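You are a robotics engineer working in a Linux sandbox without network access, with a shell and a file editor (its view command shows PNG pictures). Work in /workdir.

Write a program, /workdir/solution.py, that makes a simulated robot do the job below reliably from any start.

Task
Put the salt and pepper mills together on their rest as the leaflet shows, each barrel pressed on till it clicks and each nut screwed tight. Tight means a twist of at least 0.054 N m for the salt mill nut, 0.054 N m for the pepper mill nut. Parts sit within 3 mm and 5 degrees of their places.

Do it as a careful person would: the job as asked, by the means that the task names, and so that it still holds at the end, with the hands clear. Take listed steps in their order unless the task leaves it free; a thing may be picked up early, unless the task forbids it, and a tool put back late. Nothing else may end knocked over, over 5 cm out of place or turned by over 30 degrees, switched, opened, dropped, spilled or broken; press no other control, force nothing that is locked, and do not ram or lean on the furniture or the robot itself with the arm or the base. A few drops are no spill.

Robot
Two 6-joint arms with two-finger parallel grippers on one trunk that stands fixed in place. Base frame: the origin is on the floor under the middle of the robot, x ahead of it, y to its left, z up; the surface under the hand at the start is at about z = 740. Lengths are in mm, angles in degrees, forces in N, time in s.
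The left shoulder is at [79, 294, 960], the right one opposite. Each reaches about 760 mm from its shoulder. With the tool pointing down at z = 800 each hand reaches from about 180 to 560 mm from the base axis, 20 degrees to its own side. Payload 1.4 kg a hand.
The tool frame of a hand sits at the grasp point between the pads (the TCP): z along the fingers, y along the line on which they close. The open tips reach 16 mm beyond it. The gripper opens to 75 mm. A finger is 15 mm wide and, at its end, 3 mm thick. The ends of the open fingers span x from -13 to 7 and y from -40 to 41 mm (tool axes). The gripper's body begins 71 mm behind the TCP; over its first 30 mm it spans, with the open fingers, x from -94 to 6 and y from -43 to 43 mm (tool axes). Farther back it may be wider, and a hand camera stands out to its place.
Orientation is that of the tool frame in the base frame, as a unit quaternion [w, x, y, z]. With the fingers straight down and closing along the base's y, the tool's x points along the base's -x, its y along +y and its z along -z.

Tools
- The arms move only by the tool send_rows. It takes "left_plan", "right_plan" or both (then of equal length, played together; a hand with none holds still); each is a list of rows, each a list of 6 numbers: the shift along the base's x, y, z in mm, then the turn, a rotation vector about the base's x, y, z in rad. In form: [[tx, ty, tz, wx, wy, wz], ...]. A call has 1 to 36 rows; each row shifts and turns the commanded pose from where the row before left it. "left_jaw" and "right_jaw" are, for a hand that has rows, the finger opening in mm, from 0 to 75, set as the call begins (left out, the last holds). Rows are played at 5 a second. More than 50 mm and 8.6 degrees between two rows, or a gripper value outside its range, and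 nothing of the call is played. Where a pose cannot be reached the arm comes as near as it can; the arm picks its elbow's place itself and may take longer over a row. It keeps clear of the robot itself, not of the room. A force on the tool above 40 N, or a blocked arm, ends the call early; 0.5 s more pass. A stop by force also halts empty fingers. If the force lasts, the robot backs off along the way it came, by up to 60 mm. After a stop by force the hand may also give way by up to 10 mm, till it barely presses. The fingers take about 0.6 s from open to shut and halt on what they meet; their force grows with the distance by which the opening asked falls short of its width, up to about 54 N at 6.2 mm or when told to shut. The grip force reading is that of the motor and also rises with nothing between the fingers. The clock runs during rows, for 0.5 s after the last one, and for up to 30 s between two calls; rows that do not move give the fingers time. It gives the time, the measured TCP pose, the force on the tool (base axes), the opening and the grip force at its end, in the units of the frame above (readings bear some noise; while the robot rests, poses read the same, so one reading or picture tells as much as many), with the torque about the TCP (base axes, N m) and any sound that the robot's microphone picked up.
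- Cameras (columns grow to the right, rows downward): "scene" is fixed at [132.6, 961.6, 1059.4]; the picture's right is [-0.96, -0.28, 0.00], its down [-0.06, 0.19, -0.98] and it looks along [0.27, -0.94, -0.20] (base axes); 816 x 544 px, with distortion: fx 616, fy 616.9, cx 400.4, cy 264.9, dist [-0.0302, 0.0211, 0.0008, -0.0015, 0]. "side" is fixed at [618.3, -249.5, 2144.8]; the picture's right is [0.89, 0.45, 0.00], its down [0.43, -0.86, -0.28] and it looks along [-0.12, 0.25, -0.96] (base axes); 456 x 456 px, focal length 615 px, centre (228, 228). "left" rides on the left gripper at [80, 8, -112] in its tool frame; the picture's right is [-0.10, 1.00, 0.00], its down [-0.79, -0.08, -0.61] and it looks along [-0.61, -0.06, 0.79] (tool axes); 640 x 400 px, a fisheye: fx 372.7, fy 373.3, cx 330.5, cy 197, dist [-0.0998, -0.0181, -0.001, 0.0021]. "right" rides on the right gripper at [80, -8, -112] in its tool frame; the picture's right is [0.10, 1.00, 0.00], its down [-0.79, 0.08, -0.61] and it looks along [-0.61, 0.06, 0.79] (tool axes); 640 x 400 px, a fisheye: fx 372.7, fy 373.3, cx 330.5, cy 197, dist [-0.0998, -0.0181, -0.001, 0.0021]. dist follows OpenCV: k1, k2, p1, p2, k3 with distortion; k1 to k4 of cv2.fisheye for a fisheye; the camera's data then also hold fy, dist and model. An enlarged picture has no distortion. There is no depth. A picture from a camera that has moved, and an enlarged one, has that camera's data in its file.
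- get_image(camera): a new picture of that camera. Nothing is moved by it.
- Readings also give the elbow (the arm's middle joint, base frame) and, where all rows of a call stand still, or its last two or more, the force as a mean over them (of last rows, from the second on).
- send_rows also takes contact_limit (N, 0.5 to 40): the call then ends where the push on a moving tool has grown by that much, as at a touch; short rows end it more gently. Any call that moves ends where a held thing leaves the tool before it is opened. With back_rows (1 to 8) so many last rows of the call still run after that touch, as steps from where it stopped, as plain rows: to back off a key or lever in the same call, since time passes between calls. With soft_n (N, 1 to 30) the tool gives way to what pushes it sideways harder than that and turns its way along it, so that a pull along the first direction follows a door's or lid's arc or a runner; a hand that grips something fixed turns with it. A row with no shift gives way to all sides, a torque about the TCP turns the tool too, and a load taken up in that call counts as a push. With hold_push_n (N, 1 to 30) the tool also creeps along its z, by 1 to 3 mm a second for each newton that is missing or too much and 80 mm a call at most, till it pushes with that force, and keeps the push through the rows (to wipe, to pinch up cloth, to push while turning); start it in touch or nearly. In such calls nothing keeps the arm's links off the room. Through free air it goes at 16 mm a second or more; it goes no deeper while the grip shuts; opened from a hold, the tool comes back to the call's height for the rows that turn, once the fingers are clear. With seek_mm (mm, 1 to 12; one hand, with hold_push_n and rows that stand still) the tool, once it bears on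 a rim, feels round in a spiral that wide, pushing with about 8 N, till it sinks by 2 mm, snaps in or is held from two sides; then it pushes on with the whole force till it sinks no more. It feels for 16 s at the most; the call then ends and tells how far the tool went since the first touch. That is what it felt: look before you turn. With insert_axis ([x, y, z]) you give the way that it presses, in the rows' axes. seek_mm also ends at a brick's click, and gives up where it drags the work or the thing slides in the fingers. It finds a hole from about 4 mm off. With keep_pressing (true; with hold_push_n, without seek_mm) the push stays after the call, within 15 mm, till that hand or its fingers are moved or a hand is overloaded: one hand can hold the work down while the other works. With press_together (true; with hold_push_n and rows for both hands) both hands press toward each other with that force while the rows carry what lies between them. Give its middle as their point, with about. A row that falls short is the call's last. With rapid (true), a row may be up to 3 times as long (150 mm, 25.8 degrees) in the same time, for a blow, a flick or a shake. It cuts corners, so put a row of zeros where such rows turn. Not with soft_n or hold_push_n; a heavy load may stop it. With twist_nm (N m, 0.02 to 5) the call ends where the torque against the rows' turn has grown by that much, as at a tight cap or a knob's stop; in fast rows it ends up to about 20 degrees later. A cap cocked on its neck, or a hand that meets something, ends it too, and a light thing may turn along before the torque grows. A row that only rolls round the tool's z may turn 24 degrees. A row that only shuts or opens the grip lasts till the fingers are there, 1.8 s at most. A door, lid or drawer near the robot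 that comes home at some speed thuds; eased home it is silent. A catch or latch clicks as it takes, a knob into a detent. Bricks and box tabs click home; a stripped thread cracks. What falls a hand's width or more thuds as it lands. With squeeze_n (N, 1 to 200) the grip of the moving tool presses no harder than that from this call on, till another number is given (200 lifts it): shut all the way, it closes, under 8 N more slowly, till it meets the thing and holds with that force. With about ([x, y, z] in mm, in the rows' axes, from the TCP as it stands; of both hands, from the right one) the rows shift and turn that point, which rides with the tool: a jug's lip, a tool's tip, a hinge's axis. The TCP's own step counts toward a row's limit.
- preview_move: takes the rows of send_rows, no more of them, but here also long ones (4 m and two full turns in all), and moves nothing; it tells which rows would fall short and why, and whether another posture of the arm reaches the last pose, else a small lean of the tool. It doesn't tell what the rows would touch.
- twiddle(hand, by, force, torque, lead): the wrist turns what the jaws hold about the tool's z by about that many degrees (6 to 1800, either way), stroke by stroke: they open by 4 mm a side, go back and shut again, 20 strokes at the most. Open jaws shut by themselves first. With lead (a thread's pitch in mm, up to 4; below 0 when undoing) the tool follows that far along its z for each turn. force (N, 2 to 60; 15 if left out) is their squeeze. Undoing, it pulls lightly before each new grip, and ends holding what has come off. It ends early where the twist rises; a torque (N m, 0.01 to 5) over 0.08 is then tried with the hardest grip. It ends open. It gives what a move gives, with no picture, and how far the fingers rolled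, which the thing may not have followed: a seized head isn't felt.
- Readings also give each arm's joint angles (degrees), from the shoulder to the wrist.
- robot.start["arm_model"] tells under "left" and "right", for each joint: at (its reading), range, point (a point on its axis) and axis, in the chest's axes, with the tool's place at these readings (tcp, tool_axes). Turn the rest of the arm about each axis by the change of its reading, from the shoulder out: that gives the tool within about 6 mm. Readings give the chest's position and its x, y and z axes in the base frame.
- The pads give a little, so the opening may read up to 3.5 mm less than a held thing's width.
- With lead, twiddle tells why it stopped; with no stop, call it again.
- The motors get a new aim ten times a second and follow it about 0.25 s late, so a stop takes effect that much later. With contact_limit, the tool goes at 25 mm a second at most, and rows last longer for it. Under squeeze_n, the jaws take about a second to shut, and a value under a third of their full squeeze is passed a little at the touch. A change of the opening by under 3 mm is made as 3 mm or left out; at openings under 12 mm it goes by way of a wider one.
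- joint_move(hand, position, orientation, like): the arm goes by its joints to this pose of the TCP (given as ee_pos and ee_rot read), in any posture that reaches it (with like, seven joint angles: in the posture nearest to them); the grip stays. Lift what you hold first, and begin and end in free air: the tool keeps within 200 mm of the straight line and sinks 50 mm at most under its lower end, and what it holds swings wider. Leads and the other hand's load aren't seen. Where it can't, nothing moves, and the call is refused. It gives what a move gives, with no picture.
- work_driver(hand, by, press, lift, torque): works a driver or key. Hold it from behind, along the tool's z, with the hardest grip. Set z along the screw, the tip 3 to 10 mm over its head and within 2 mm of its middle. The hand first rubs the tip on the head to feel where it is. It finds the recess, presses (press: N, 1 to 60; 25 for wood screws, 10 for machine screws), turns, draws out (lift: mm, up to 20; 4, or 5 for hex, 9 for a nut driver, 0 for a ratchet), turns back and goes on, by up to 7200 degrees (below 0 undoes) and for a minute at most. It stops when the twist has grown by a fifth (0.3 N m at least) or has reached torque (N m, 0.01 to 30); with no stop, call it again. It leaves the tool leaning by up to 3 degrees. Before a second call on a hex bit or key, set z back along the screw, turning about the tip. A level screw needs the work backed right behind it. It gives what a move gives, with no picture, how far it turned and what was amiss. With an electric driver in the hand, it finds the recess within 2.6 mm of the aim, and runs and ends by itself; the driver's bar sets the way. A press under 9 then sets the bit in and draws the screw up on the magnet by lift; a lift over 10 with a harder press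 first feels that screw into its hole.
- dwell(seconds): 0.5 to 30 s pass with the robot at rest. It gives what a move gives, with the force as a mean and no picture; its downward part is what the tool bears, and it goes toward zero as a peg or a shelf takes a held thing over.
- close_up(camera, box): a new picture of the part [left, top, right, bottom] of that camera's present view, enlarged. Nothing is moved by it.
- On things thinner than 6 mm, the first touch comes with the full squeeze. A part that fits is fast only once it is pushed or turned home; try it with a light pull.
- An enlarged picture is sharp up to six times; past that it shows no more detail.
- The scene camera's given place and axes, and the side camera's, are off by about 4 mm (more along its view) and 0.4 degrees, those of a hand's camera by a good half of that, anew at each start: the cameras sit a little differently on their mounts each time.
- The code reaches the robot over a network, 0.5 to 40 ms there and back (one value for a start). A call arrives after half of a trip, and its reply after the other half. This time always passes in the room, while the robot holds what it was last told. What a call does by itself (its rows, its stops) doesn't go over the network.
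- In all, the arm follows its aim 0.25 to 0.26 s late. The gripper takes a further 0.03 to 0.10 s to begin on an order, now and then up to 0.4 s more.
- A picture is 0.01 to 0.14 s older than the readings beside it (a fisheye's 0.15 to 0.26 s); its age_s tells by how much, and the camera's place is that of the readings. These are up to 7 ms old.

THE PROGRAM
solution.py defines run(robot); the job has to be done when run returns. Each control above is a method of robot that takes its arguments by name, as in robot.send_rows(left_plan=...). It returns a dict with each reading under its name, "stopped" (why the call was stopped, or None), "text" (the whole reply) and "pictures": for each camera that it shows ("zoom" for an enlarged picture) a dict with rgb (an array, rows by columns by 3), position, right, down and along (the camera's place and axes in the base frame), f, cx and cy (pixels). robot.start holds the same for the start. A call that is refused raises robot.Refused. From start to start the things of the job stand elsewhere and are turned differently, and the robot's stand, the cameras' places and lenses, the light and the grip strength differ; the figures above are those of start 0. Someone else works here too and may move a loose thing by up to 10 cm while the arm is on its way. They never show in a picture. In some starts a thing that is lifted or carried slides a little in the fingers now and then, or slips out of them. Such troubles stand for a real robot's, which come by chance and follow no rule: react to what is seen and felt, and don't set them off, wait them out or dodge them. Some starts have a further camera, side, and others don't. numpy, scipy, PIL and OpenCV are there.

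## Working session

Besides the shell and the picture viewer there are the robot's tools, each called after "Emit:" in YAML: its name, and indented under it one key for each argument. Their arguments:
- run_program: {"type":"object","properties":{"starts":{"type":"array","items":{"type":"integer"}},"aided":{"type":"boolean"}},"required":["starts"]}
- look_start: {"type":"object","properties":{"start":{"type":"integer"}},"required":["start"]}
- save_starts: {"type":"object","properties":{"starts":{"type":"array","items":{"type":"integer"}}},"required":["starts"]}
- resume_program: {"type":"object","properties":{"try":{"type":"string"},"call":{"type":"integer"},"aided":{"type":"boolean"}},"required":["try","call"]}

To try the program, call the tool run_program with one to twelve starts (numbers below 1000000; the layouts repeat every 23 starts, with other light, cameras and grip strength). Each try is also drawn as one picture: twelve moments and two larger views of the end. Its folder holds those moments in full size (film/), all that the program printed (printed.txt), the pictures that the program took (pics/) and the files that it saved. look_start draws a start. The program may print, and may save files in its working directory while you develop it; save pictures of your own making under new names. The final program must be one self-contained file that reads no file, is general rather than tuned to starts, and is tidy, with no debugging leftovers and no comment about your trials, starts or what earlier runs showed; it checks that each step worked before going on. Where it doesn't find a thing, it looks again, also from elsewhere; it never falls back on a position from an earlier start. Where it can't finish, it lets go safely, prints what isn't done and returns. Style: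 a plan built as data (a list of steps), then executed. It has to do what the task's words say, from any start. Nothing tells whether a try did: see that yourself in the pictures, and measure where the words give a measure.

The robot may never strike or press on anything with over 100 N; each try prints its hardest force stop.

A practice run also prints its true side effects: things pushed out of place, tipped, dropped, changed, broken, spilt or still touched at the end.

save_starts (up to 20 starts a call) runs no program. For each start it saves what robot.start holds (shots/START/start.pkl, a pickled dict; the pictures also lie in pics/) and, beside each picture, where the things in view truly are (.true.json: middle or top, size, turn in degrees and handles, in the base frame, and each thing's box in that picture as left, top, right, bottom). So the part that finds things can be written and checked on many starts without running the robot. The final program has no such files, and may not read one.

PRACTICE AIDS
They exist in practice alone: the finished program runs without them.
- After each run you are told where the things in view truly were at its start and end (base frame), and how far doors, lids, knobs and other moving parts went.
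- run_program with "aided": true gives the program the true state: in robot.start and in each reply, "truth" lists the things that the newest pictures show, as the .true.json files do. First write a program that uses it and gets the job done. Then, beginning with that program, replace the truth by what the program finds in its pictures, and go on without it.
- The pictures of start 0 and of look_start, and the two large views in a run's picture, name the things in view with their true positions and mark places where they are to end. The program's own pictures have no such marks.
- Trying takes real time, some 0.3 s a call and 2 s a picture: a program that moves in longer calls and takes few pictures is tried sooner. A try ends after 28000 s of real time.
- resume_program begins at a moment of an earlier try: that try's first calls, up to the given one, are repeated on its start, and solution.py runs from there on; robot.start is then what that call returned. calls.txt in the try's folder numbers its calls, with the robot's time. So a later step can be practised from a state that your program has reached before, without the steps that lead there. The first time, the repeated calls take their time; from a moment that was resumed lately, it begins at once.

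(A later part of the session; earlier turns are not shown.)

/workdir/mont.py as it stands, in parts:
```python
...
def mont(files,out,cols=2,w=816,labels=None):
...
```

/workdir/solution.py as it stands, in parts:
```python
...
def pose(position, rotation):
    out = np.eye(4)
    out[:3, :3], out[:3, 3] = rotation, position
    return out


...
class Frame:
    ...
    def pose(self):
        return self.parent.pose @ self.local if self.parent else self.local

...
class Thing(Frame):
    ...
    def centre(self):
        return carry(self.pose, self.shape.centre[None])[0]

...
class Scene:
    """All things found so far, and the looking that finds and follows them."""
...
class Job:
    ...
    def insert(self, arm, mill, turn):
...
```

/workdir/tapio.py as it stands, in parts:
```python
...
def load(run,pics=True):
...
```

```bash
cd /workdir; cat m/g_planner.py
```

```text
from f_scene import *


# ---------------------------------------------------------------- choosing grasps, places and paths

PITCHES, BEARINGS = np.meshgrid(np.arange(-147, 148, 6) * DEG, np.arange(36) * 10 * DEG, indexing='ij')
GRASPS = tool_turn(BEARINGS, PITCHES) @ shift(*-GRIP_POINT)
TURNS = spin(2, BEARINGS[0])
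BODY_HULLS = [PALM_HULL, Hull(box_corners((-75, -30, -190), (-13, 30, -101))), Hull(box_corners((-20, -14, -136), (72, 14, -114)))]
CAMERA_CORNERS = box_corners((-13, -13, -23), (13, 13, 2))
LINK_BALLS = ((2, (-60, 0, 130), 32), (2, (-60, 0, 190), 30), (3, (0, 0, 0), 38), (3, (-55, 0, 74), 40), (3, (0, 0, 74), 38))
SHELF_FRONT, SHELF_TOP = 172, 900
BARE = 0.035
DETOUR = 7.0

# A place for a part: its pose, the heights above it that the hand passes, the things that the fingers
# may come close to there, and what the rest of the way costs for each of the TURNS of the part.
Place = namedtuple('Place', 'pose rises beside onward')


def short_of(value, wanted, scale):
    return (np.maximum(wanted - value, 0) / scale) ** 2


def skins(things):
    return np.concatenate([np.empty((0, 3))] + [carry(thing.pose, thing.shape.skin) for thing in things])


def link_balls(arm, q):
    frames = links(arm.side, q)
    return [(carry(arm.hand.stand() @ frames[k], np.array([centre], float)), radius) for k, centre, radius in LINK_BALLS]


def hand_corners(arm, opening):
    """The corners of the fingers, and those of the rest of the hand."""
    finger = np.concatenate([hull.corners for hull in FINGER_HULLS]) + [0, opening / 2, 0]
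    body = [hull.corners for hull in BODY_HULLS] + [carry(arm.camera.local, CAMERA_CORNERS)]
    return np.r_[finger, finger * [1, -1, 1]], np.concatenate(body)


def gaps(arm, T, q, opening, points, off_fingers=True):
    """For each pose, the least distance from the arm to the points; off_fingers marks those that count for the fingers."""
    local = carry(inverse(T), points)
    near = ((local - [-10, 0, -85]) ** 2).sum(-1) < 150 ** 2
    X = local[near]
    beside = np.c_[X[:, 0], np.abs(X[:, 1]) - opening / 2, X[:, 2]]
    to_fingers = np.where(np.broadcast_to(off_fingers, near.shape)[near], np.minimum(*(hull.distance(beside) for hull in FINGER_HULLS)), 99)
    to_body = [hull.distance(X) for hull in BODY_HULLS + [Hull(carry(arm.camera.local, CAMERA_CORNERS))]]
    gap = np.full(near.shape, 50.0)
    gap[near] = np.min([to_fingers] + to_body, axis=0)
    gap, high = gap.min(1, initial=50), points[points[:, 2] > TABLE + 45]
    for centres, radius in link_balls(arm, q):
        gap = np.minimum(gap, cdist(centres[:, 0], high).min(1, initial=999) - radius)
    return gap


class Planner:
    def __init__(self, scene, arms):
        self.scene, self.arms = scene, arms
        self.floor, self.span = 920.0, (-450.0, 450.0)
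        self.strangers = np.empty((0, 3))

    def take_stock(self):
        """Opens the space over the table once all parts are found, and notes what else stands there."""
        known, busy = skins(self.scene.things), self.scene.busy
        busy[cdist(TABLE_CELLS[:, :2], known[:, :2]).min(1) < 28] = 0
        cells = TABLE_CELLS[np.isfinite(busy) & (busy > BARE) & (TABLE_CELLS[:, :2] % 20 == 0).all(1)]
        self.strangers = np.concatenate([cells + height * UP for height in (20, 60)])
        self.floor, self.span = TABLE, (min(-450, known[:, 1].min() - 70), max(450, known[:, 1].max() + 70))

    def obstacles(self, arm):
        """The things, and points on the other arm."""
        other = next(other for other in self.arms if other is not arm)
        points = [carry(other.hand.pose, np.concatenate(hand_corners(other, other.opening)))]
        points += [centre + radius * np.r_[np.eye(3), -np.eye(3)] for centre, radius in link_balls(other, other.hand.q)]
        return [thing for thing in self.scene.things if thing is not arm.held], np.concatenate(points)

    def clearance(self, arm, T, q, opening, beside=(), absent=()):
        """For each pose, the least distance to any thing, the table or the limits of the free space."""
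        things, other_arm = self.obstacles(arm)
        far = np.r_[skins(thing for thing in things if thing not in [*beside, *absent]), other_arm]
        points = np.r_[far, skins(thing for thing in things if thing in beside and thing not in absent)]
        gap = gaps(arm, T, q, opening, points, np.arange(len(points)) < len(far))
        fingers, body = (carry(T, corners) for corners in hand_corners(arm, opening))
        x, y, z = np.moveaxis(np.concatenate([fingers + 7 * UP, body], 1), -1, 0)
        limits = [z - self.floor, np.maximum(x - SHELF_FRONT, z - SHELF_TOP), y - self.span[0], self.span[1] - y]
        return np.minimum(gap, np.min(limits, axis=(0, 2)))

    def strain(self, arm, T, opening, beside=(), absent=(), sight=None):
        """A cost for each pose of the hand, infinite where it cannot go; sight is a point that it should see."""
        q, room = arm.hand.readings_for(T)
        cost = np.full(len(T), np.inf)
        able = np.flatnonzero((room > 2 * DEG) & (carry(T, np.concatenate(hand_corners(arm, opening)))[..., 2].min(1) > self.floor - 5))
        if not len(able):
            return cost
        gap = self.clearance(arm, T[able], q[able], opening, beside, absent)
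        able, gap = able[gap > 2.5], gap[gap > 2.5]
        T, q = T[able], q[able]
        cost[able] = short_of(room[able], 12 * DEG, 7 * DEG) + short_of(gap, 14, 6) + (q[:, 5] / 2.2) ** 2 + (q[:, 4] - np.pi / 2) ** 2
        cost[able] += 2 * (gaps(arm, T, q, opening, self.strangers, False) < 8)
        if sight is not None:
            points = skins(thing for thing in self.obstacles(arm)[0] if thing not in [*beside, *absent])
            eyes = (T @ arm.camera.local)[:, :3, 3]
            for part in (0.2, 0.4, 0.55, 0.7, 0.82):
                cost[able] += 0.8 * (cdist(eyes + part * (sight - eyes), points).min(1, initial=99) < 15)
        return cost

    def strain_at(self, arm, part, place, T):
        """The cost of each pose of a hand that takes the part from the place or brings it there."""
        opening = min(75, PARTS[part.kind].width + 14)
        cost = self.strain(arm, T, opening, [part, *place.beside], [part], carry(place.pose, part.shape.centre[None])[0])
        for rise in place.rises:
            able = np.isfinite(cost)
            cost[able] = np.maximum(cost[able], self.strain(arm, shift(z=rise) @ T[able], opening, [part, *place.beside], [part]))
        return cost + ((np.arccos(np.clip(-T[:, 2, 2], -1, 1)) - 20 * DEG) / (35 * DEG)) ** 2

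    def grasp_costs(self, part, place):
        """The cost of each grasp by each arm, with the part at the place."""
        T = (place.pose @ shift(z=PARTS[part.kind].grip) @ GRASPS).reshape(-1, 4, 4)
        costs = np.full((2, len(T)), np.inf)
        sound = np.isfinite(self.grasp_faults(part)).ravel()
        costs[:, sound] = [self.strain_at(arm, part, place, T[sound]) for arm in self.arms]
        return costs.reshape(2, *PITCHES.shape)

    @staticmethod
    def grasp_faults(part):
        """The cost of each grasp as such: the part has to stay off the palm and in sight, and its lugs off the pads."""
        held = inverse(shift(z=PARTS[part.kind].grip) @ GRASPS[:, 0])
        gap = np.min([hull.distance(carry(held, part.shape.skin)).min(1) for hull in BODY_HULLS], axis=0)
        bottom = held[:, :3, 3] - camera_mount('left')[:3, 3]
        cost = np.where(gap > 5, short_of(np.arctan2(-bottom[:, 0], bottom[:, 2]), 14 * DEG, 4 * DEG), np.inf)[:, None] + 0 * BEARINGS
        if part.kind == 'ring':
            aside = np.abs(wrap(BEARINGS, np.pi))
            cost = cost + np.where(aside < 45 * DEG, (aside / (35 * DEG)) ** 2, np.inf)
        return cost

    def free_places(self, part):
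        """Places on the bare table where the part can be set down on its way."""
        others = skins(thing for thing in self.scene.things if thing is not part)
        taken = np.r_[others, TABLE_CELLS[self.scene.busy > BARE]]
        room = cKDTree(taken[:, :2]).query(TABLE_CELLS[:, :2])[0]
        places = []
        for resting in part.shape.restings[:1] + [T for T in part.shape.restings if part.kind == 'barrel' and abs(T[2, 2]) < 0.1]:
            lies = tilt(resting) > 0.1
            wide = np.hypot(*carry(resting, part.shape.skin)[:, :2].T).max()
            for wish in ((330, 0), (450, 0), (560, 0), (330, 200), (330, -200), (470, 230), (470, -230)):
                merit = np.where(room > wide + 14, 1.5 * np.minimum(room, 80) - np.linalg.norm(TABLE_CELLS[:, :2] - wish, axis=1), -np.inf)
                for bearing in np.array([-45, 0, 45] if lies else [0]) * DEG:
                    if np.isfinite(merit.max()):
                        places.append(Place(shift(*TABLE_CELLS[merit.argmax()]) @ spin(2, bearing) @ resting, [HOVER], [], None))
        return places

    def plan(self, part, origin, goal):
        """The arm and the grasp for the next leg of the part's way to the goal, and the places where that leg may end."""
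        def turned_costs(place):
            costs = self.grasp_costs(part, place).astype(np.float32)
            return np.stack([np.roll(costs, -k, axis=-1) for k in range(len(TURNS))])

        def cheapest(costs, place):
            return (costs + place.onward[:, None, None, None]).min(0)

        faults = self.grasp_faults(part)
        first, onward, stops = self.grasp_costs(part, origin) + faults, cheapest(turned_costs(goal), goal), []
        if (first + onward).min() > DETOUR + 5:
            stops = self.free_places(part)
            tables = [turned_costs(stop) for stop in stops]
            for _ in range(2):
                stops = [stop._replace(onward=(costs + faults + onward).min((1, 2, 3)) + DETOUR) for stop, costs in zip(stops, tables)]
                onward = np.min([onward] + [cheapest(costs, stop) for stop, costs in zip(stops, tables)], axis=0)
        total = first + onward
        if not np.isfinite(total.min()):
            raise Trouble(f'no way is found to bring the {part.kind} to its place')
        which, *grasp = np.unravel_index(total.argmin(), total.shape)
        note('plan', part, self.arms[which], grasp, first[which][tuple(grasp)], total.min(), len(stops))
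        return self.arms[which], shift(z=PARTS[part.kind].grip) @ GRASPS[tuple(grasp)], [goal] + stops

    def choose_place(self, arm, places):
        """The best of the places for the part as it sits in the hand, and its pose there."""
        part, options = arm.held, []
        for place in places:
            poses = place.pose @ TURNS @ spin(2, -part.key)
            costs, able = place.onward.astype(float), np.isfinite(place.onward)
            if able.any():
                costs[able] += self.strain_at(arm, part, place, poses[able] @ inverse(part.local))
                options.append((costs.min(), place, poses[costs.argmin()]))
        cost, place, T = min(options, key=lambda option: option[0], default=(np.inf, None, None))
        if not np.isfinite(cost):
            raise Trouble(f'the {part.kind} cannot be brought anywhere as it is held')
        return place, T

    def vantage(self, arm, point, distance, yaw, pitch, beside=()):
        """The cost and the pose of a hand whose camera sees the point from about this distance and direction."""
        options = grid(np.arange(-100, 101, 12.5) * DEG, np.arange(-18, 55, 8) * DEG, distance + np.array([0, 50, 110, 180]))
        ahead = arm.camera.local[:3, 3] + options[:, 2:] * [-np.sin(23 * DEG), 0, np.cos(23 * DEG)]
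        T = shift(*point) @ tool_turn(options[:, 0], options[:, 1]) @ shift(*-ahead.T)
        cost = (((options - [yaw, pitch, distance]) / [25 * DEG, 15 * DEG, 70]) ** 2).sum(1)
        cost += self.strain(arm, T, 75, beside, sight=point)
        able = np.isfinite(cost)
        if able.any():
            cost[able] += short_of(self.clearance(arm, T[able], arm.hand.readings_for(T[able])[0], 75), 30, 8)
        return cost.min(), T[cost.argmin()]

    @staticmethod
    def way_up(arm, T, level):
        """Joint angles that raise the hand to the level, drawing in and leaning no more than it must."""
        inward = unit((shoulder(arm.side) - T[:3, 3]) * [1, 1, 0])
        options = grid(np.arange(-40, 241, 20.0), np.arange(0, 51, 10) * DEG)
        options = options[np.argsort(np.abs(options[:, 0]) + 150 * options[:, 1])]
        poses = shift(*(T[:3, 3] + options[:, :1] * inward).T)
        poses[:, :3, :3] = Rotation.from_rotvec(options[:, 1:] * np.cross(UP, inward)).as_matrix() @ T[:3, :3]
        corners = []
        for rise in np.linspace(0, level - T[2, 3], max(0, int((level - T[2, 3]) / 45) + 2))[1:] if level > T[2, 3] else []:
            q, room = arm.hand.readings_for(shift(z=rise) @ poses)
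            corners.append(q[(room > 4 * DEG).argmax()])
        return corners

    def route(self, arm, goal, opening):
        """The corners of a joint path to the goal that keeps well clear of everything."""
        options = []
        for level in (0, 830, 890, 945, 1000, 1055):
            corners = [*self.way_up(arm, arm.hand.pose, level), *self.way_up(arm, goal, level)[::-1], arm.joints(goal)]
            q = np.r_[[arm.hand.q], paced(arm.side, np.array([arm.hand.q, *corners]), 14)]
            bends = np.linspace(arm.hand.bend(q[0]), arm.hand.bend(q[-1]), len(q))
            T = arm.hand.stand() @ forward(arm.side, q + bends)
            gap = self.clearance(arm, T, q, opening)
            if arm.held:
                things, other_arm = self.obstacles(arm)
                held, shape = T @ arm.held.local, arm.held.shape
                gap = np.minimum(gap, shape.distance(carry(inverse(held), np.r_[skins(things), other_arm])).min(1))
                gap = np.minimum(gap, carry(held, shape.skin)[..., 2].min(1) - TABLE)
            ends = [gap[k] + 0.3 * np.linalg.norm(T[:, :3, 3] - T[k, :3, 3], axis=1) for k in (0, -1)]
            shortfall = (np.minimum(np.minimum(*ends), 28) - gap).max()
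            if gap.min() > min(4, gap[0] - 1, gap[-1] - 1):
                crossing = (gaps(arm, T, q, opening, self.strangers) < 20).mean()
                options.append((len(q) / 25 + (max(shortfall, 0) / 5) ** 2 + 8 * crossing, corners))
        if not options:
            raise Trouble(f'no free path is found for the {arm.side} arm')
        return min(options, key=lambda option: option[0])[1]
```

```bash
cd /workdir; cat m/h_job.py
```

```text
from g_planner import *


# ---------------------------------------------------------------- the work

SURVEY = [(x, y, pitch) for y, order in ((120, 1), (370, -1))
          for x, pitch in ((280, -10), (390, 2), (470, 15), (500, 28))[::order]]
COUNTS = {'holder': 1, **{kind: 2 for kind in PARTS}}
USUAL_RESTINGS = [(kind, SHAPES[kind].restings[kind == 'barrel']) for kind in COUNTS if kind != 'shaft']


class Mill:
    def __init__(self, name, x):
        self.name, self.recess = name, shift(x, 9.5, 12)
        self.parts = {}


class Job:
    def __init__(self, robot):
        self.scene = Scene()
        self.arms = [Arm(robot, self.scene.belief, side) for side in ('right', 'left')]
        self.planner = Planner(self.scene, self.arms)
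        self.mills = {'salt': Mill('salt', -50), 'pepper': Mill('pepper', 50)}

    @property
    def rest(self):
        return self.scene.of_kind('rest')[0]

    # -- getting about

    def travel(self, arm, T, jaw=None):
        for other in self.arms:
            if other is not arm and not other.parked and not other.held:
                self.park(other)
        self.go(arm, T, jaw)

    def go(self, arm, T, jaw=None):
        arm.move(self.planner.route(arm, T, max(arm.opening, jaw or 0)), jaw=jaw)
        arm.rebase(0.5)

    def park(self, arm):
        self.go(arm, shift(250, -370 * SIDES[arm.side], 990) @ tool_turn(0, 0))
        arm.parked = True

    def see(self, arm, *things, frame=None):
        """Looks at the things; each has to be there."""
        for thing, seen in zip(things, self.scene.look(arm, *things, frame=frame)):
            if seen is False:
                raise Trouble(f'the {thing.kind} is not where it should be')

    # -- finding the things

    def survey_poses(self):
        return [(arm, shift(x, -y * SIDES[arm.side], 970) @ tool_turn(0, pitch * DEG)) for arm in self.arms for x, y, pitch in SURVEY]

    def find_rest(self):
        for arm in self.arms:
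            self.go(arm, shift(300, -300 * SIDES[arm.side], 980) @ tool_turn(0, 0), 75)
            self.scene.see_fingers(arm)
        for arm, T in sorted(self.survey_poses(), key=lambda view: (abs(view[1][1, 3]), abs(view[1][0, 3] - 380) // 60)):
            self.travel(arm, T)
            self.scene.scan(arm, [('rest', np.eye(4))], [('rest', np.eye(4))])
            if self.scene.of_kind('rest'):
                return
        raise Trouble('the rest is not found')

    def calibrate(self):
        """Each hand looks at the rest from three sides, which shows how its arm truly stands."""
        for arm in sorted(self.arms, key=lambda arm: arm.parked):
            bearing = np.arctan2(*(self.rest.centre - shoulder(arm.side))[1::-1])
            for yaw, pitch in ((-35, 20), (0, 0), (35, 20)):
                self.travel(arm, self.planner.vantage(arm, self.rest.centre, 330, bearing + yaw * DEG, pitch * DEG)[1])
                self.see(arm, self.rest)
            self.scene.see_fingers(arm)

    def find_parts(self):
        for arm, T in sorted(self.survey_poses(), key=lambda view: view[0].parked):
            self.travel(arm, T)
            self.scene.scan(arm, USUAL_RESTINGS, USUAL_RESTINGS)
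        note('things', self)
        for kind, count in COUNTS.items():
            found = sorted(self.scene.of_kind(kind), key=lambda thing: -np.mean(thing.supports))
            if len(found) < count:
                raise Trouble(f'a {kind} is not found')
            for thing in found[count:]:
                self.scene.things.remove(thing)
        self.planner.take_stock()

    def choose_part(self, mill, kind):
        """The part of this kind that belongs to the mill: the paler one is the salt mill's."""
        pair = sorted(self.scene.of_kind(kind), key=lambda thing: np.mean(thing.tones))
        free = [thing for thing in pair if all(thing is not other.parts.get(kind) for other in self.mills.values())]
        return free[-1] if mill.name == 'salt' else free[0]

    # -- taking and setting down

    def take(self, arm, part, grasp, rise):
        """Comes down on the part from rise above it and grips it; False if it has to be planned anew."""
        handling, planned = PARTS[part.kind], part.keyed_pose @ grasp
        self.travel(arm, shift(z=rise) @ planned, handling.width + 16)
        self.see(arm, part)
        change = step_between(planned, part.keyed_pose @ grasp)
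        if np.linalg.norm(change[:3]) > 6 or (part.kind in ('ring', 'barrel') and np.linalg.norm(change[3:]) > 8 * DEG):
            return False
        grasp = inverse(part.pose) @ part.keyed_pose @ grasp if part.kind == 'ring' else inverse(part.pose) @ aligned_copy(planned, part, grasp)
        arm.glide(shift(z=14) @ part.pose @ grasp)
        arm.rebase()
        self.see(arm, part)
        arm.glide(shift(z=3) @ part.pose @ grasp, 6)
        arm.rebase()
        arm.play([arm.joints(part.pose @ grasp)])
        arm.settle(part.pose @ grasp)
        self.grip(arm, part)
        return True

    def grip(self, arm, part):
        handling = PARTS[part.kind]
        arm.hold(6, jaw=0, squeeze_n=25)
        note('grip', arm, part)
        if not handling.width - 4.5 < arm.opening < handling.width + 3:
            arm.hold(4, jaw=handling.width + 16)
            raise Trouble(f'the {part.kind} is not between the fingers')
        part.hang_on(arm.hand)
        at_pads = inverse(part.local) @ shift(*GRIP_POINT)
        part.loosen(turned(at_pads, spread(0.5, 3, 0.3, 2, 0.7, 0.7)))
        for along in (-8, 8):
            part.confine(arm.hand, np.array([0, 0, handling.grip + along]), 1, 0, 0.15)
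        part.doubt = turned(at_pads, spread(2.5, 0.3, 2.5, 1, 5, 1))
        arm.held = part

    def let_go(self, arm):
        arm.rebase(1)
        arm.hold(4, jaw=PARTS[arm.held.kind].width + 14)
        arm.held = None

    def lower(self, arm, pose_at, top, bottom):
        """Lowers the held part; returns the height at which it meets something, or None."""
        height = top
        while height > bottom:
            far = top - height > 11 and height - bottom > 12
            height = bottom + 6 if far else max(bottom, height - 3)
            T = pose_at(height) @ inverse(arm.held.local)
            if far:
                arm.glide(T, contact_limit=10)
            else:
                arm.play([arm.joints(T)])
            lag = arm.miss(T)[2]
            note('lower', arm, height, T)
            if lag > 2.2:
                return height + lag
            arm.rebase(0.6)
        return None

    def set_down(self, arm, T):
        part = arm.held
        self.travel(arm, shift(z=HOVER) @ T @ inverse(part.local))
        self.see(arm, part)
        arm.glide(shift(z=8) @ T @ inverse(part.local))
        arm.rebase()
        self.lower(arm, lambda height: shift(z=height) @ T, 8, -9)
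        self.let_go(arm)
        T = self.scene.laid(part.kind, part.pose)
        part.reset(None, T, lying(T, 2, 2))
        part.doubt = lying(T, 8, 6)
        arm.glide(shift(z=HOVER) @ arm.hand.pose)
        self.see(arm, part)

    # -- building the mills

    def seat_pose(self, mill, kind):
        """Where the part belongs, turned as its key asks."""
        guide = {'ring': 'foot', 'head': 'shaft'}.get(kind)
        T = self.rest.pose @ mill.recess @ shift(z=PARTS[kind].seat)
        return shift(*T[:3, 3]) @ spin(2, heading(mill.parts[guide].keyed_pose) if guide else 0.0)

    def goal(self, mill, kind):
        handling, T = PARTS[kind], self.seat_pose(mill, kind)
        onward = np.zeros(len(TURNS))
        if kind in ('ring', 'head'):
            onward[np.abs(wrap(BEARINGS[0], SHAPES[kind].key_period)) > 0.01] = np.inf
        if kind == 'foot':
            out = min((T[:3, 3] - shoulder(side) for side in SIDES), key=np.linalg.norm)
            onward = (wrap(BEARINGS[0] - np.arctan2(out[1], out[0]), np.pi) / (40 * DEG)) ** 2
        rises = np.linspace(0, handling.marks[0][0] + 12, 3)[1:] - handling.let_go
        return Place(shift(z=handling.let_go) @ T, rises, [self.rest, *mill.parts.values()], onward)

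    def on_axis(self, mill, part, guide, turn, height):
        """The upright pose of the part at a height above its seat, on the axis of the guide."""
        seat = self.seat_pose(mill, part.kind)
        axis = self.rest.pose @ mill.recess if guide == 'rest' else mill.parts[guide].pose
        place = axis[:3, 3] + axis[:3, 2] * (seat[2, 3] + height - axis[2, 3]) / axis[2, 2]
        if part.kind in ('ring', 'head'):
            turn += wrap(heading(seat) - part.key - turn, part.shape.key_period)
        return shift(*place) @ spin(2, turn)

    def line_up(self, arm, mill, guide, turn, height):
        part = arm.held
        guides = [self.rest] if guide == 'rest' else [mill.parts[guide]]
        for _ in range(3):
            T = self.on_axis(mill, part, guide, turn, height)
            around = carry(T, box_corners((-30, -30, -30), (30, 30, min(50, part.shape.height))))
            self.see(arm, part, *guides, frame=around)
            T = self.on_axis(mill, part, guide, turn, height) @ inverse(part.local)
            miss = np.linalg.norm(arm.miss(T, part.local[:3, 3])[:2])
            note('line_up', arm, T, part)
            if miss > 2:
                arm.glide(T, 3)
            arm.settle(T, part.local[:3, 3])
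            if miss < 1.5:
                return

    def insert(self, arm, mill, turn):
        part = arm.held
        handling = PARTS[part.kind]
        top, guide = handling.marks[0]
        self.travel(arm, self.on_axis(mill, part, guide, turn, top + 12) @ inverse(part.local))
        self.see(arm, part)
        arm.glide(self.on_axis(mill, part, guide, turn, top) @ inverse(part.local), 5)
        arm.rebase()
        for (top, guide), (bottom, next_guide) in itertools.pairwise([*handling.marks, (handling.let_go or -6, None)]):
            self.line_up(arm, mill, guide, turn, top)

            def pose_at(height):
                return self.on_axis(mill, part, guide if top - height < 15 else next_guide or guide, turn, height)

            met = self.lower(arm, pose_at, top, bottom)
            note('met', arm, met)
            if met is not None and met > handling.let_go + 2.5:
                raise Trouble(f'the {part.kind} is held up {met:.0f} mm above its seat')
        self.let_go(arm)
        self.seat(mill, part)
        arm.glide(shift(z=22) @ arm.hand.pose)
        self.see(arm, part)
        note('seated', self, mill, part)
        arm.glide(shift(z=handling.marks[0][0] - handling.let_go - 10) @ arm.hand.pose, 20)

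    def seat(self, mill, part):
        """From now on the part is taken to sit in the mill."""
        base = mill.parts.get('foot', self.rest)
        local = (mill.recess if base is self.rest else shift(z=PARTS[part.kind].seat))
        local = local @ spin(2, heading(inverse(base.pose @ local) @ part.pose))
        part.reset(base, local, spread(0.6, 0.6, 1.0, 0.8, 0.8, 0))
        part.doubt = spread(1, 1, 4, 2, 2, 0)
        mill.parts[part.kind] = part

    def fit_part(self, mill, kind):
        mill = self.mills[mill]
        part = self.choose_part(mill, kind)
        for _ in range(5):
            goal = self.goal(mill, kind)
            beside = [part.parent] if part.parent else []
            arm, grasp, places = self.planner.plan(part, Place(part.keyed_pose, [HOVER], beside, None), goal)
            if not self.take(arm, part, grasp, HOVER):
                continue
            arm.glide(shift(z=28) @ arm.hand.pose, 8)
            self.see(arm, part)
            place, T = self.planner.choose_place(arm, places)
            if place is goal:
                return self.insert(arm, mill, heading(T))
            self.set_down(arm, T)
        raise Trouble(f'the {kind} did not get to its place')


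def aligned_copy(planned, part, grasp):
    """The grasp on the part as it now lies, turned about the part's axis to where it was planned."""
    return part.pose @ spin(2, heading(inverse(part.pose) @ planned @ inverse(grasp))) @ grasp


Step = namedtuple('Step', 'words action arguments')
PLAN = [Step('find the rest', Job.find_rest, ()), Step('calibrate the arms', Job.calibrate, ()), Step('find the parts', Job.find_parts, ())]
PLAN += [Step(f"fit the {mill} mill's {kind}", Job.fit_part, (mill, kind)) for kind in PARTS for mill in ('salt', 'pepper')]


def run(robot):
    job = Job(robot)
    for step in PLAN:
        step.action(job, *step.arguments)
```

```bash
cd /workdir; grep -E "THING|right|left|====|!!" runs/015_start10/log.txt | cut -c1-200; cat mont.py; python3 -c "
from mont import mont
mont(['runs/015_start0/v/%03d.jpg'%k for k in (14,35,54,49,50,13)]+['runs/015_start0/busy.png','runs/015_start10/busy.png'],'pics/a.png',4,480)"
```

```text
[0] ===== 0 find the rest clock 0 real 0 cpu 1
[14] ===== 1 calibrate the arms clock 22 real 16 cpu 2
[29] ===== 2 find the parts clock 43 real 33 cpu 3
[91] THING barrel [384.6 217.5 766.2] key 46 sup [0.93, 0.84] tone [0.8]
[91] THING barrel [ 527.1 -142.1  766.2] key -52 sup [0.68, 0.71, 0.76] tone [-1.8]
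[91] THING collar [609.   79.5 749.5] key -0 sup [0.83, 0.7, 0.79, 0.68] tone [-0.3]
[91] THING collar [ 727.9 -379.1  749.5] key -0 sup [0.7, 0.57, 0.54] tone [-0.1]
[91] THING foot [435.5 -15.4 754. ] key 84 sup [0.62, 0.54] tone [-3.5]
[91] THING foot [ 468.6 -452.9  754. ] key 73 sup [0.55, 0.53] tone [0.4]
[91] THING head [340.6 -14.  758.4] key 6 sup [0.93, 0.98, 0.98] tone [-0.1]
[91] THING head [562.2 163.5 758. ] key 63 sup [0.67, 0.63, 0.73, 0.57] tone [-2.8]
[91] THING holder [ 576.3 -374.8  749. ] key 63 sup [0.88, 0.91, 0.88] tone []
[91] THING nut [534.5 -32.6 748.9] key 0 sup [0.61, 0.55, 0.57, 0.61] tone [-2.9]
[91] THING nut [ 384.5 -336.2  749. ] key 0 sup [0.51, 0.49] tone [-0.7]
[91] THING rest [ 341.  -169.4  749.9] key 27 sup [0.9, 0.88, 0.88, 0.78, 0.89, 0.88, 0.88, 0.89] tone []
[91] THING ring [520.4  48.5 750.8] key 177 sup [0.88, 0.84, 0.86, 0.67] tone [0.3]
[91] THING ring [620.6 -91.6 751. ] key 86 sup [0.69, 0.7, 0.69] tone [-0.9]
[91] THING shaft [ 560.4 -403.5  828.2] key 65 sup [0.55, 0.72, 0.65] tone [0.8]
[91] THING shaft [ 595.1 -346.   827.8] key 91 sup [0.56, 0.6, 0.7] tone [-0.3]
[91] THING sleeve [ 600.2 -516.9  751. ] key -0 sup [0.89, 0.67] tone [-3.5]
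[91] THING sleeve [ 492.8 -299.9  751. ] key -0 sup [0.88, 0.64, 0.62] tone [-2.]
[91] right [15.3  4.9 -7.6 -0.2 -0.7  0.1] [ 0.  -0.  -0.4  3.1 -0.5  1.4] [  80.2   -8.1 -115.5]
[91] left [-11.5   2.5  -5.4  -0.   -1.    0.1] [-0.  -0.1 -0.4 -2.6  0.9  0.4] [  82.1    8.7 -111.8]
[91] ===== end 3
import cv2, numpy as np, sys
def mont(files,out,cols=2,w=816,labels=None):
    ims=[]
    for i,f in enumerate(files):
        im=cv2.imread(f) if isinstance(f,str) else f
        im=cv2.resize(im,(w,int(round(im.shape[0]*w/im.shape[1]))),interpolation=cv2.INTER_AREA)
        cv2.putText(im,str(labels[i]) if labels else (f.split('/')[-1][:-4] if isinstance(f,str) else str(i)),(4,16),0,0.55,(0,255,255),1)
        ims.append(im)
    rows=[]
    for i in range(0,len(ims),cols):
        r=ims[i:i+cols]; h=max(x.shape[0] for x in r)
        r=[np.pad(x,((0,h-x.shape[0]),(0,0),(0,0))) for x in r]+[np.zeros((h,w,3),np.uint8)]*(cols-len(r))
        rows.append(np.hstack(r))
    cv2.imwrite(out,np.vstack(rows))
if __name__=='__main__':
    mont(sys.argv[3:],'/workdir/pics/m.png',int(sys.argv[1]),int(sys.argv[2]))
```

View /workdir/pics/a.png

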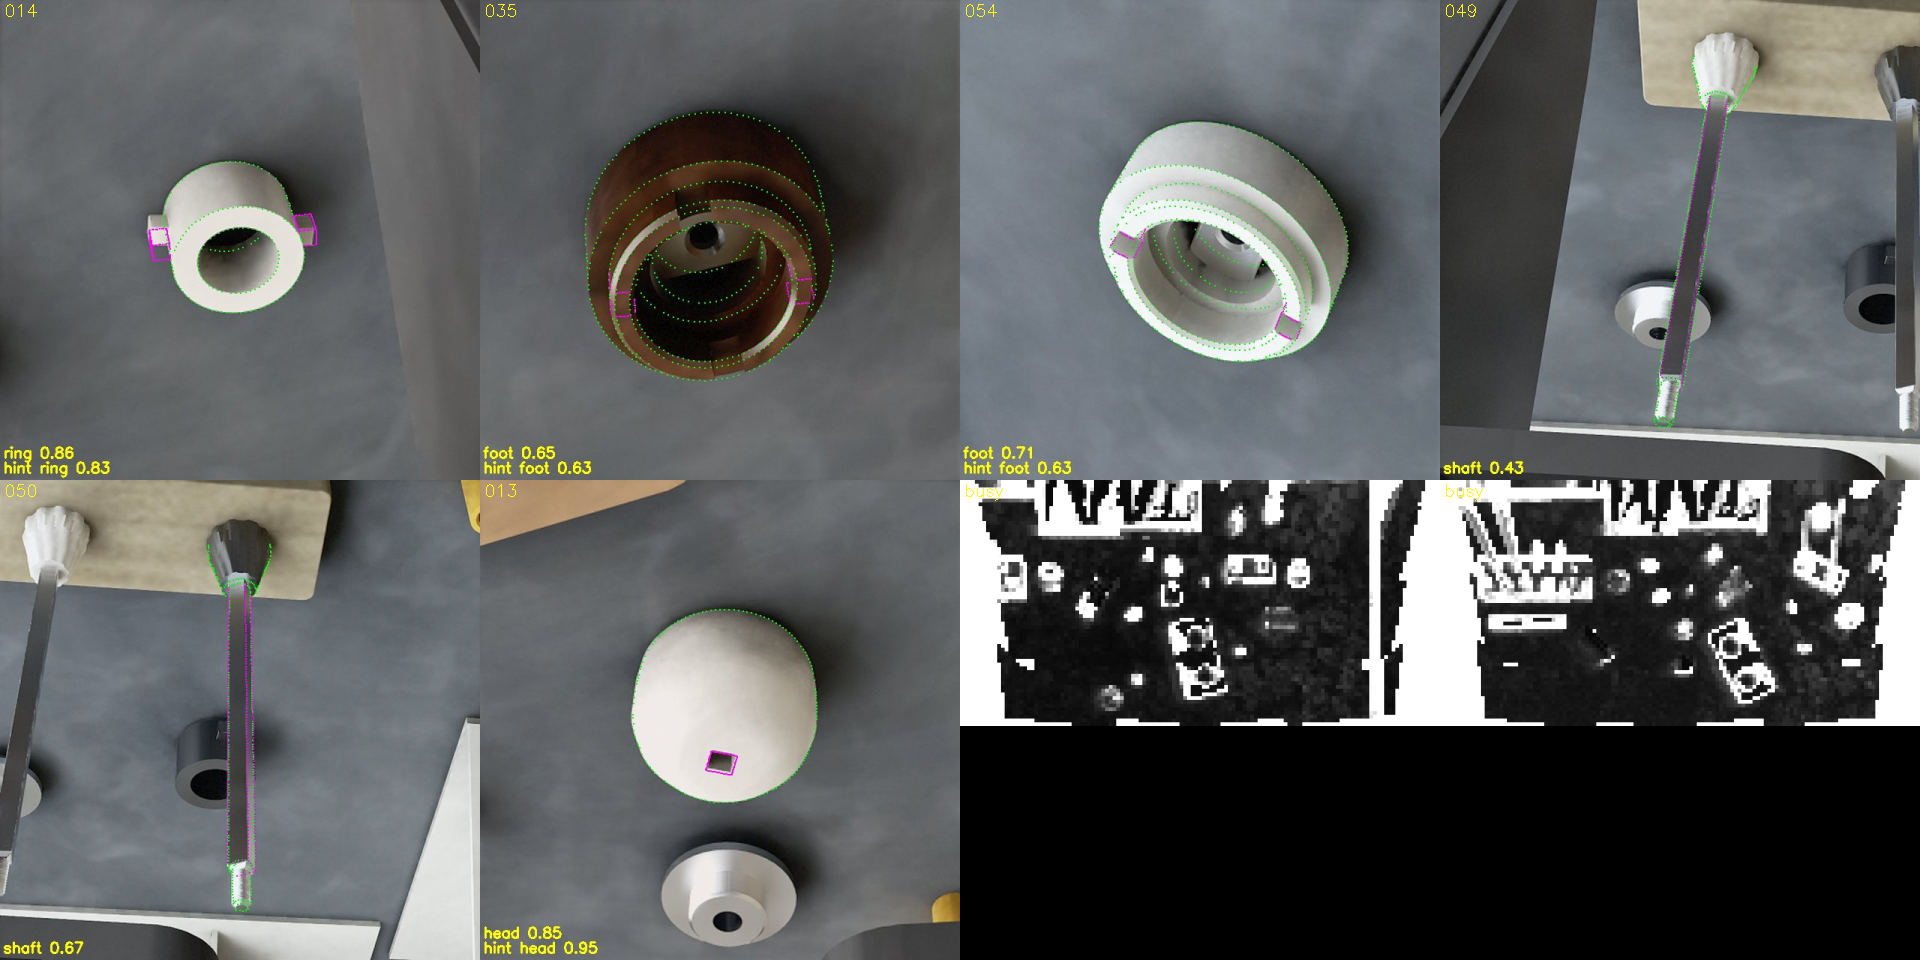

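```bash
cd /workdir; ls runs/015_start0 runs/015_start0/pics | head -40; cat runs/015_start0/pics/$(ls runs/015_start0/pics | grep json | sed -n 8p); head -5 runs/015_start0/calls.txt; tail -3 runs/015_start0/calls.txt; cat tapio.py; cat lay.py | head -30
```

```text
runs/015_start0:
busy.png
calls.txt
ck_0.pkl
ck_1.pkl
ck_2.pkl
ck_3.pkl
film
film.png
log.txt
pics
printed.txt
solution.py
tap.pkl
v

runs/015_start0/pics:
000_left.json
000_left.png
000_right.json
000_right.png
000_scene.json
000_scene.png
000_side.json
000_side.png
002_zoom.json
002_zoom.png
004_zoom.json
004_zoom.png
008_zoom.json
008_zoom.png
012_zoom.json
012_zoom.png
016_zoom.json
016_zoom.png
017_zoom.json
017_zoom.png
020_zoom.json
020_zoom.png
022_zoom.json
{"position": [307.1, 130.2, 1083.6], "right": [0.0974, 0.9952, -0.0091], "down": [0.7651, -0.069, 0.6403], "along": [0.6366, -0.0694, -0.7681], "f": 625.3, "cx": 321.1, "cy": 433.0, "age_s": 0.226}1 2.2 s send_rows
2 2.2 s close_up
3 4.1 s send_rows
4 4.1 s close_up
5 6.0 s send_rows
92 104.2 s close_up
93 107.7 s send_rows
94 107.7 s close_up
import pickle,cv2,numpy as np
def load(run,pics=True):
    out=[]; f=open(f'/workdir/runs/{run}/tap.pkl','rb')
    while True:
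        try: n,kw,r=pickle.load(f)
        except (EOFError,pickle.UnpicklingError): return out
        if pics:
            for p in r['pictures'].values():
                if p['rgb'] is not None: p['rgb']=cv2.imdecode(p['rgb'],1)
        out.append((n,kw,r))
def bgr(p,g=.75): return (255*(p['rgb'][...,::-1]/255.)**g).astype(np.uint8)
import json,numpy as np,sys,pickle
sys.path.insert(0,'src')
from k0 import *
def things(st):
    out={}
    for cam in ('side','scene','left','right'):
        try: tr=json.load(open(f'shots/{st}/pics/000_{cam}.true.json'))['things']
        except Exception as e: continue
        for t in tr: out[(t['name'],round(t['centre'][0]),round(t['centre'][1]))]=t
    return list(out.values())
if __name__=='__main__':
  for st in range(23):
    T=things(st); s=''
    for t in sorted(T,key=lambda t:t['name'].split()[-1]):
        c=t['centre']; n=t['name'].split(); nm=(n[0][0] if n[0] in('salt','pepper') else '')+n[-1][:3]
        s+=f" {nm}({c[0]:.0f},{c[1]:.0f}"+(f",{t['yaw']:.0f}" if n[-1] in('rest','barrel') else '')+')'
    print(st,len(T),s)
```

```bash
cd /workdir; cat > replay.py <<'EOF'
import pickle,cv2,glob,os,sys,numpy as np
from tapio import load
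class Fake:
    class Refused(Exception): pass
    def __init__(s,run):
        s.calls=load(run,False); s.start=s.calls[0][2]; s.k=0
        s.files=sorted(glob.glob(f'/workdir/runs/{run}/pics/*_zoom.png'),key=lambda f:int(os.path.basename(f).split('_')[0])); s.p=0
        n=sum(c[0]=='close_up' for c in s.calls); s.files=s.files[-n:]
    def __getattr__(s,name):
        def call(**kw):
            s.k+=1
            if s.k>=len(s.calls): raise SystemExit('end of replay')
            n,_,r=s.calls[s.k]
            assert n==name,(s.k,n,name)
            if name=='close_up':
                r['pictures']['zoom']['rgb']=cv2.imread(s.files[s.p])[...,::-1].copy(); s.file=s.files[s.p]; s.p+=1
            return r
        return call
def module(path):
    import types; m=types.ModuleType('sol'); sys.modules['sol']=m; exec(compile(open(path).read(),path,'exec'),m.__dict__); return m
EOF
cat > t_keys.py <<'EOF'
# collect key samples from runs
import sys,os,pickle,numpy as np
from replay import *
out=[]
for run in sys.argv[1:]:
    m=module(f'/workdir/runs/{run}/solution.py'); fake=Fake(run)
    os.makedirs('/tmp/rp',exist_ok=True); os.chdir('/tmp/rp')
    orig=m.Scene.read_key
    def rk(self,arm,view,thing,T):
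        out.append(dict(run=run,file=fake.file,kind=thing.kind,T=T,world=thing.pose.copy(),f=view.f,cx=view.centre[0]+.5,cy=view.centre[1]+.5,mount=arm.camera.local.copy(),opening=arm.opening))
        return orig(self,arm,view,thing,T)
    m.Scene.read_key=rk; m.note=lambda *a:None
    try: m.run(fake)
    except SystemExit: pass
    os.chdir('/workdir')
pickle.dump(out,open('keys.pkl','wb')); print(len(out))
EOF
OMP_NUM_THREADS=1 python3 t_keys.py 015_start0 015_start10; python3 - <<'EOF'
import pickle,numpy as np,cv2,sys
sys.path.insert(0,'/workdir'); from mont import mont
S=pickle.load(open('/workdir/keys.pkl','rb')); ims=[];lab=[]
for i,s in enumerate(S):
    if s['kind'] in('ring','foot') and s['f']/s['T'][2,3]>4:
        im=cv2.imread(s['file']); T=s['T']; c=T[:3,3]+T[:3,2]*14; u=c[:2]/c[2]*s['f']+[s['cx'],s['cy']]; r=int(33*s['f']/c[2])
        im=cv2.getRectSubPix(im,(2*r,2*r),tuple(map(float,u))); g=np.percentile(im,97)
        ims.append((255*np.clip(im/g*.9,0,1)**.6).astype(np.uint8)); lab.append(f"{i} {s['f']/c[2]:.1f}")
mont(ims,'/workdir/pics/a.png',4,480,lab)
EOF
```

```text
{'send_rows': [32, 0.0], 'close_up': [62, 0.0]}
{'send_rows': [32, 0.0], 'close_up': [59, 0.0]}
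49
```

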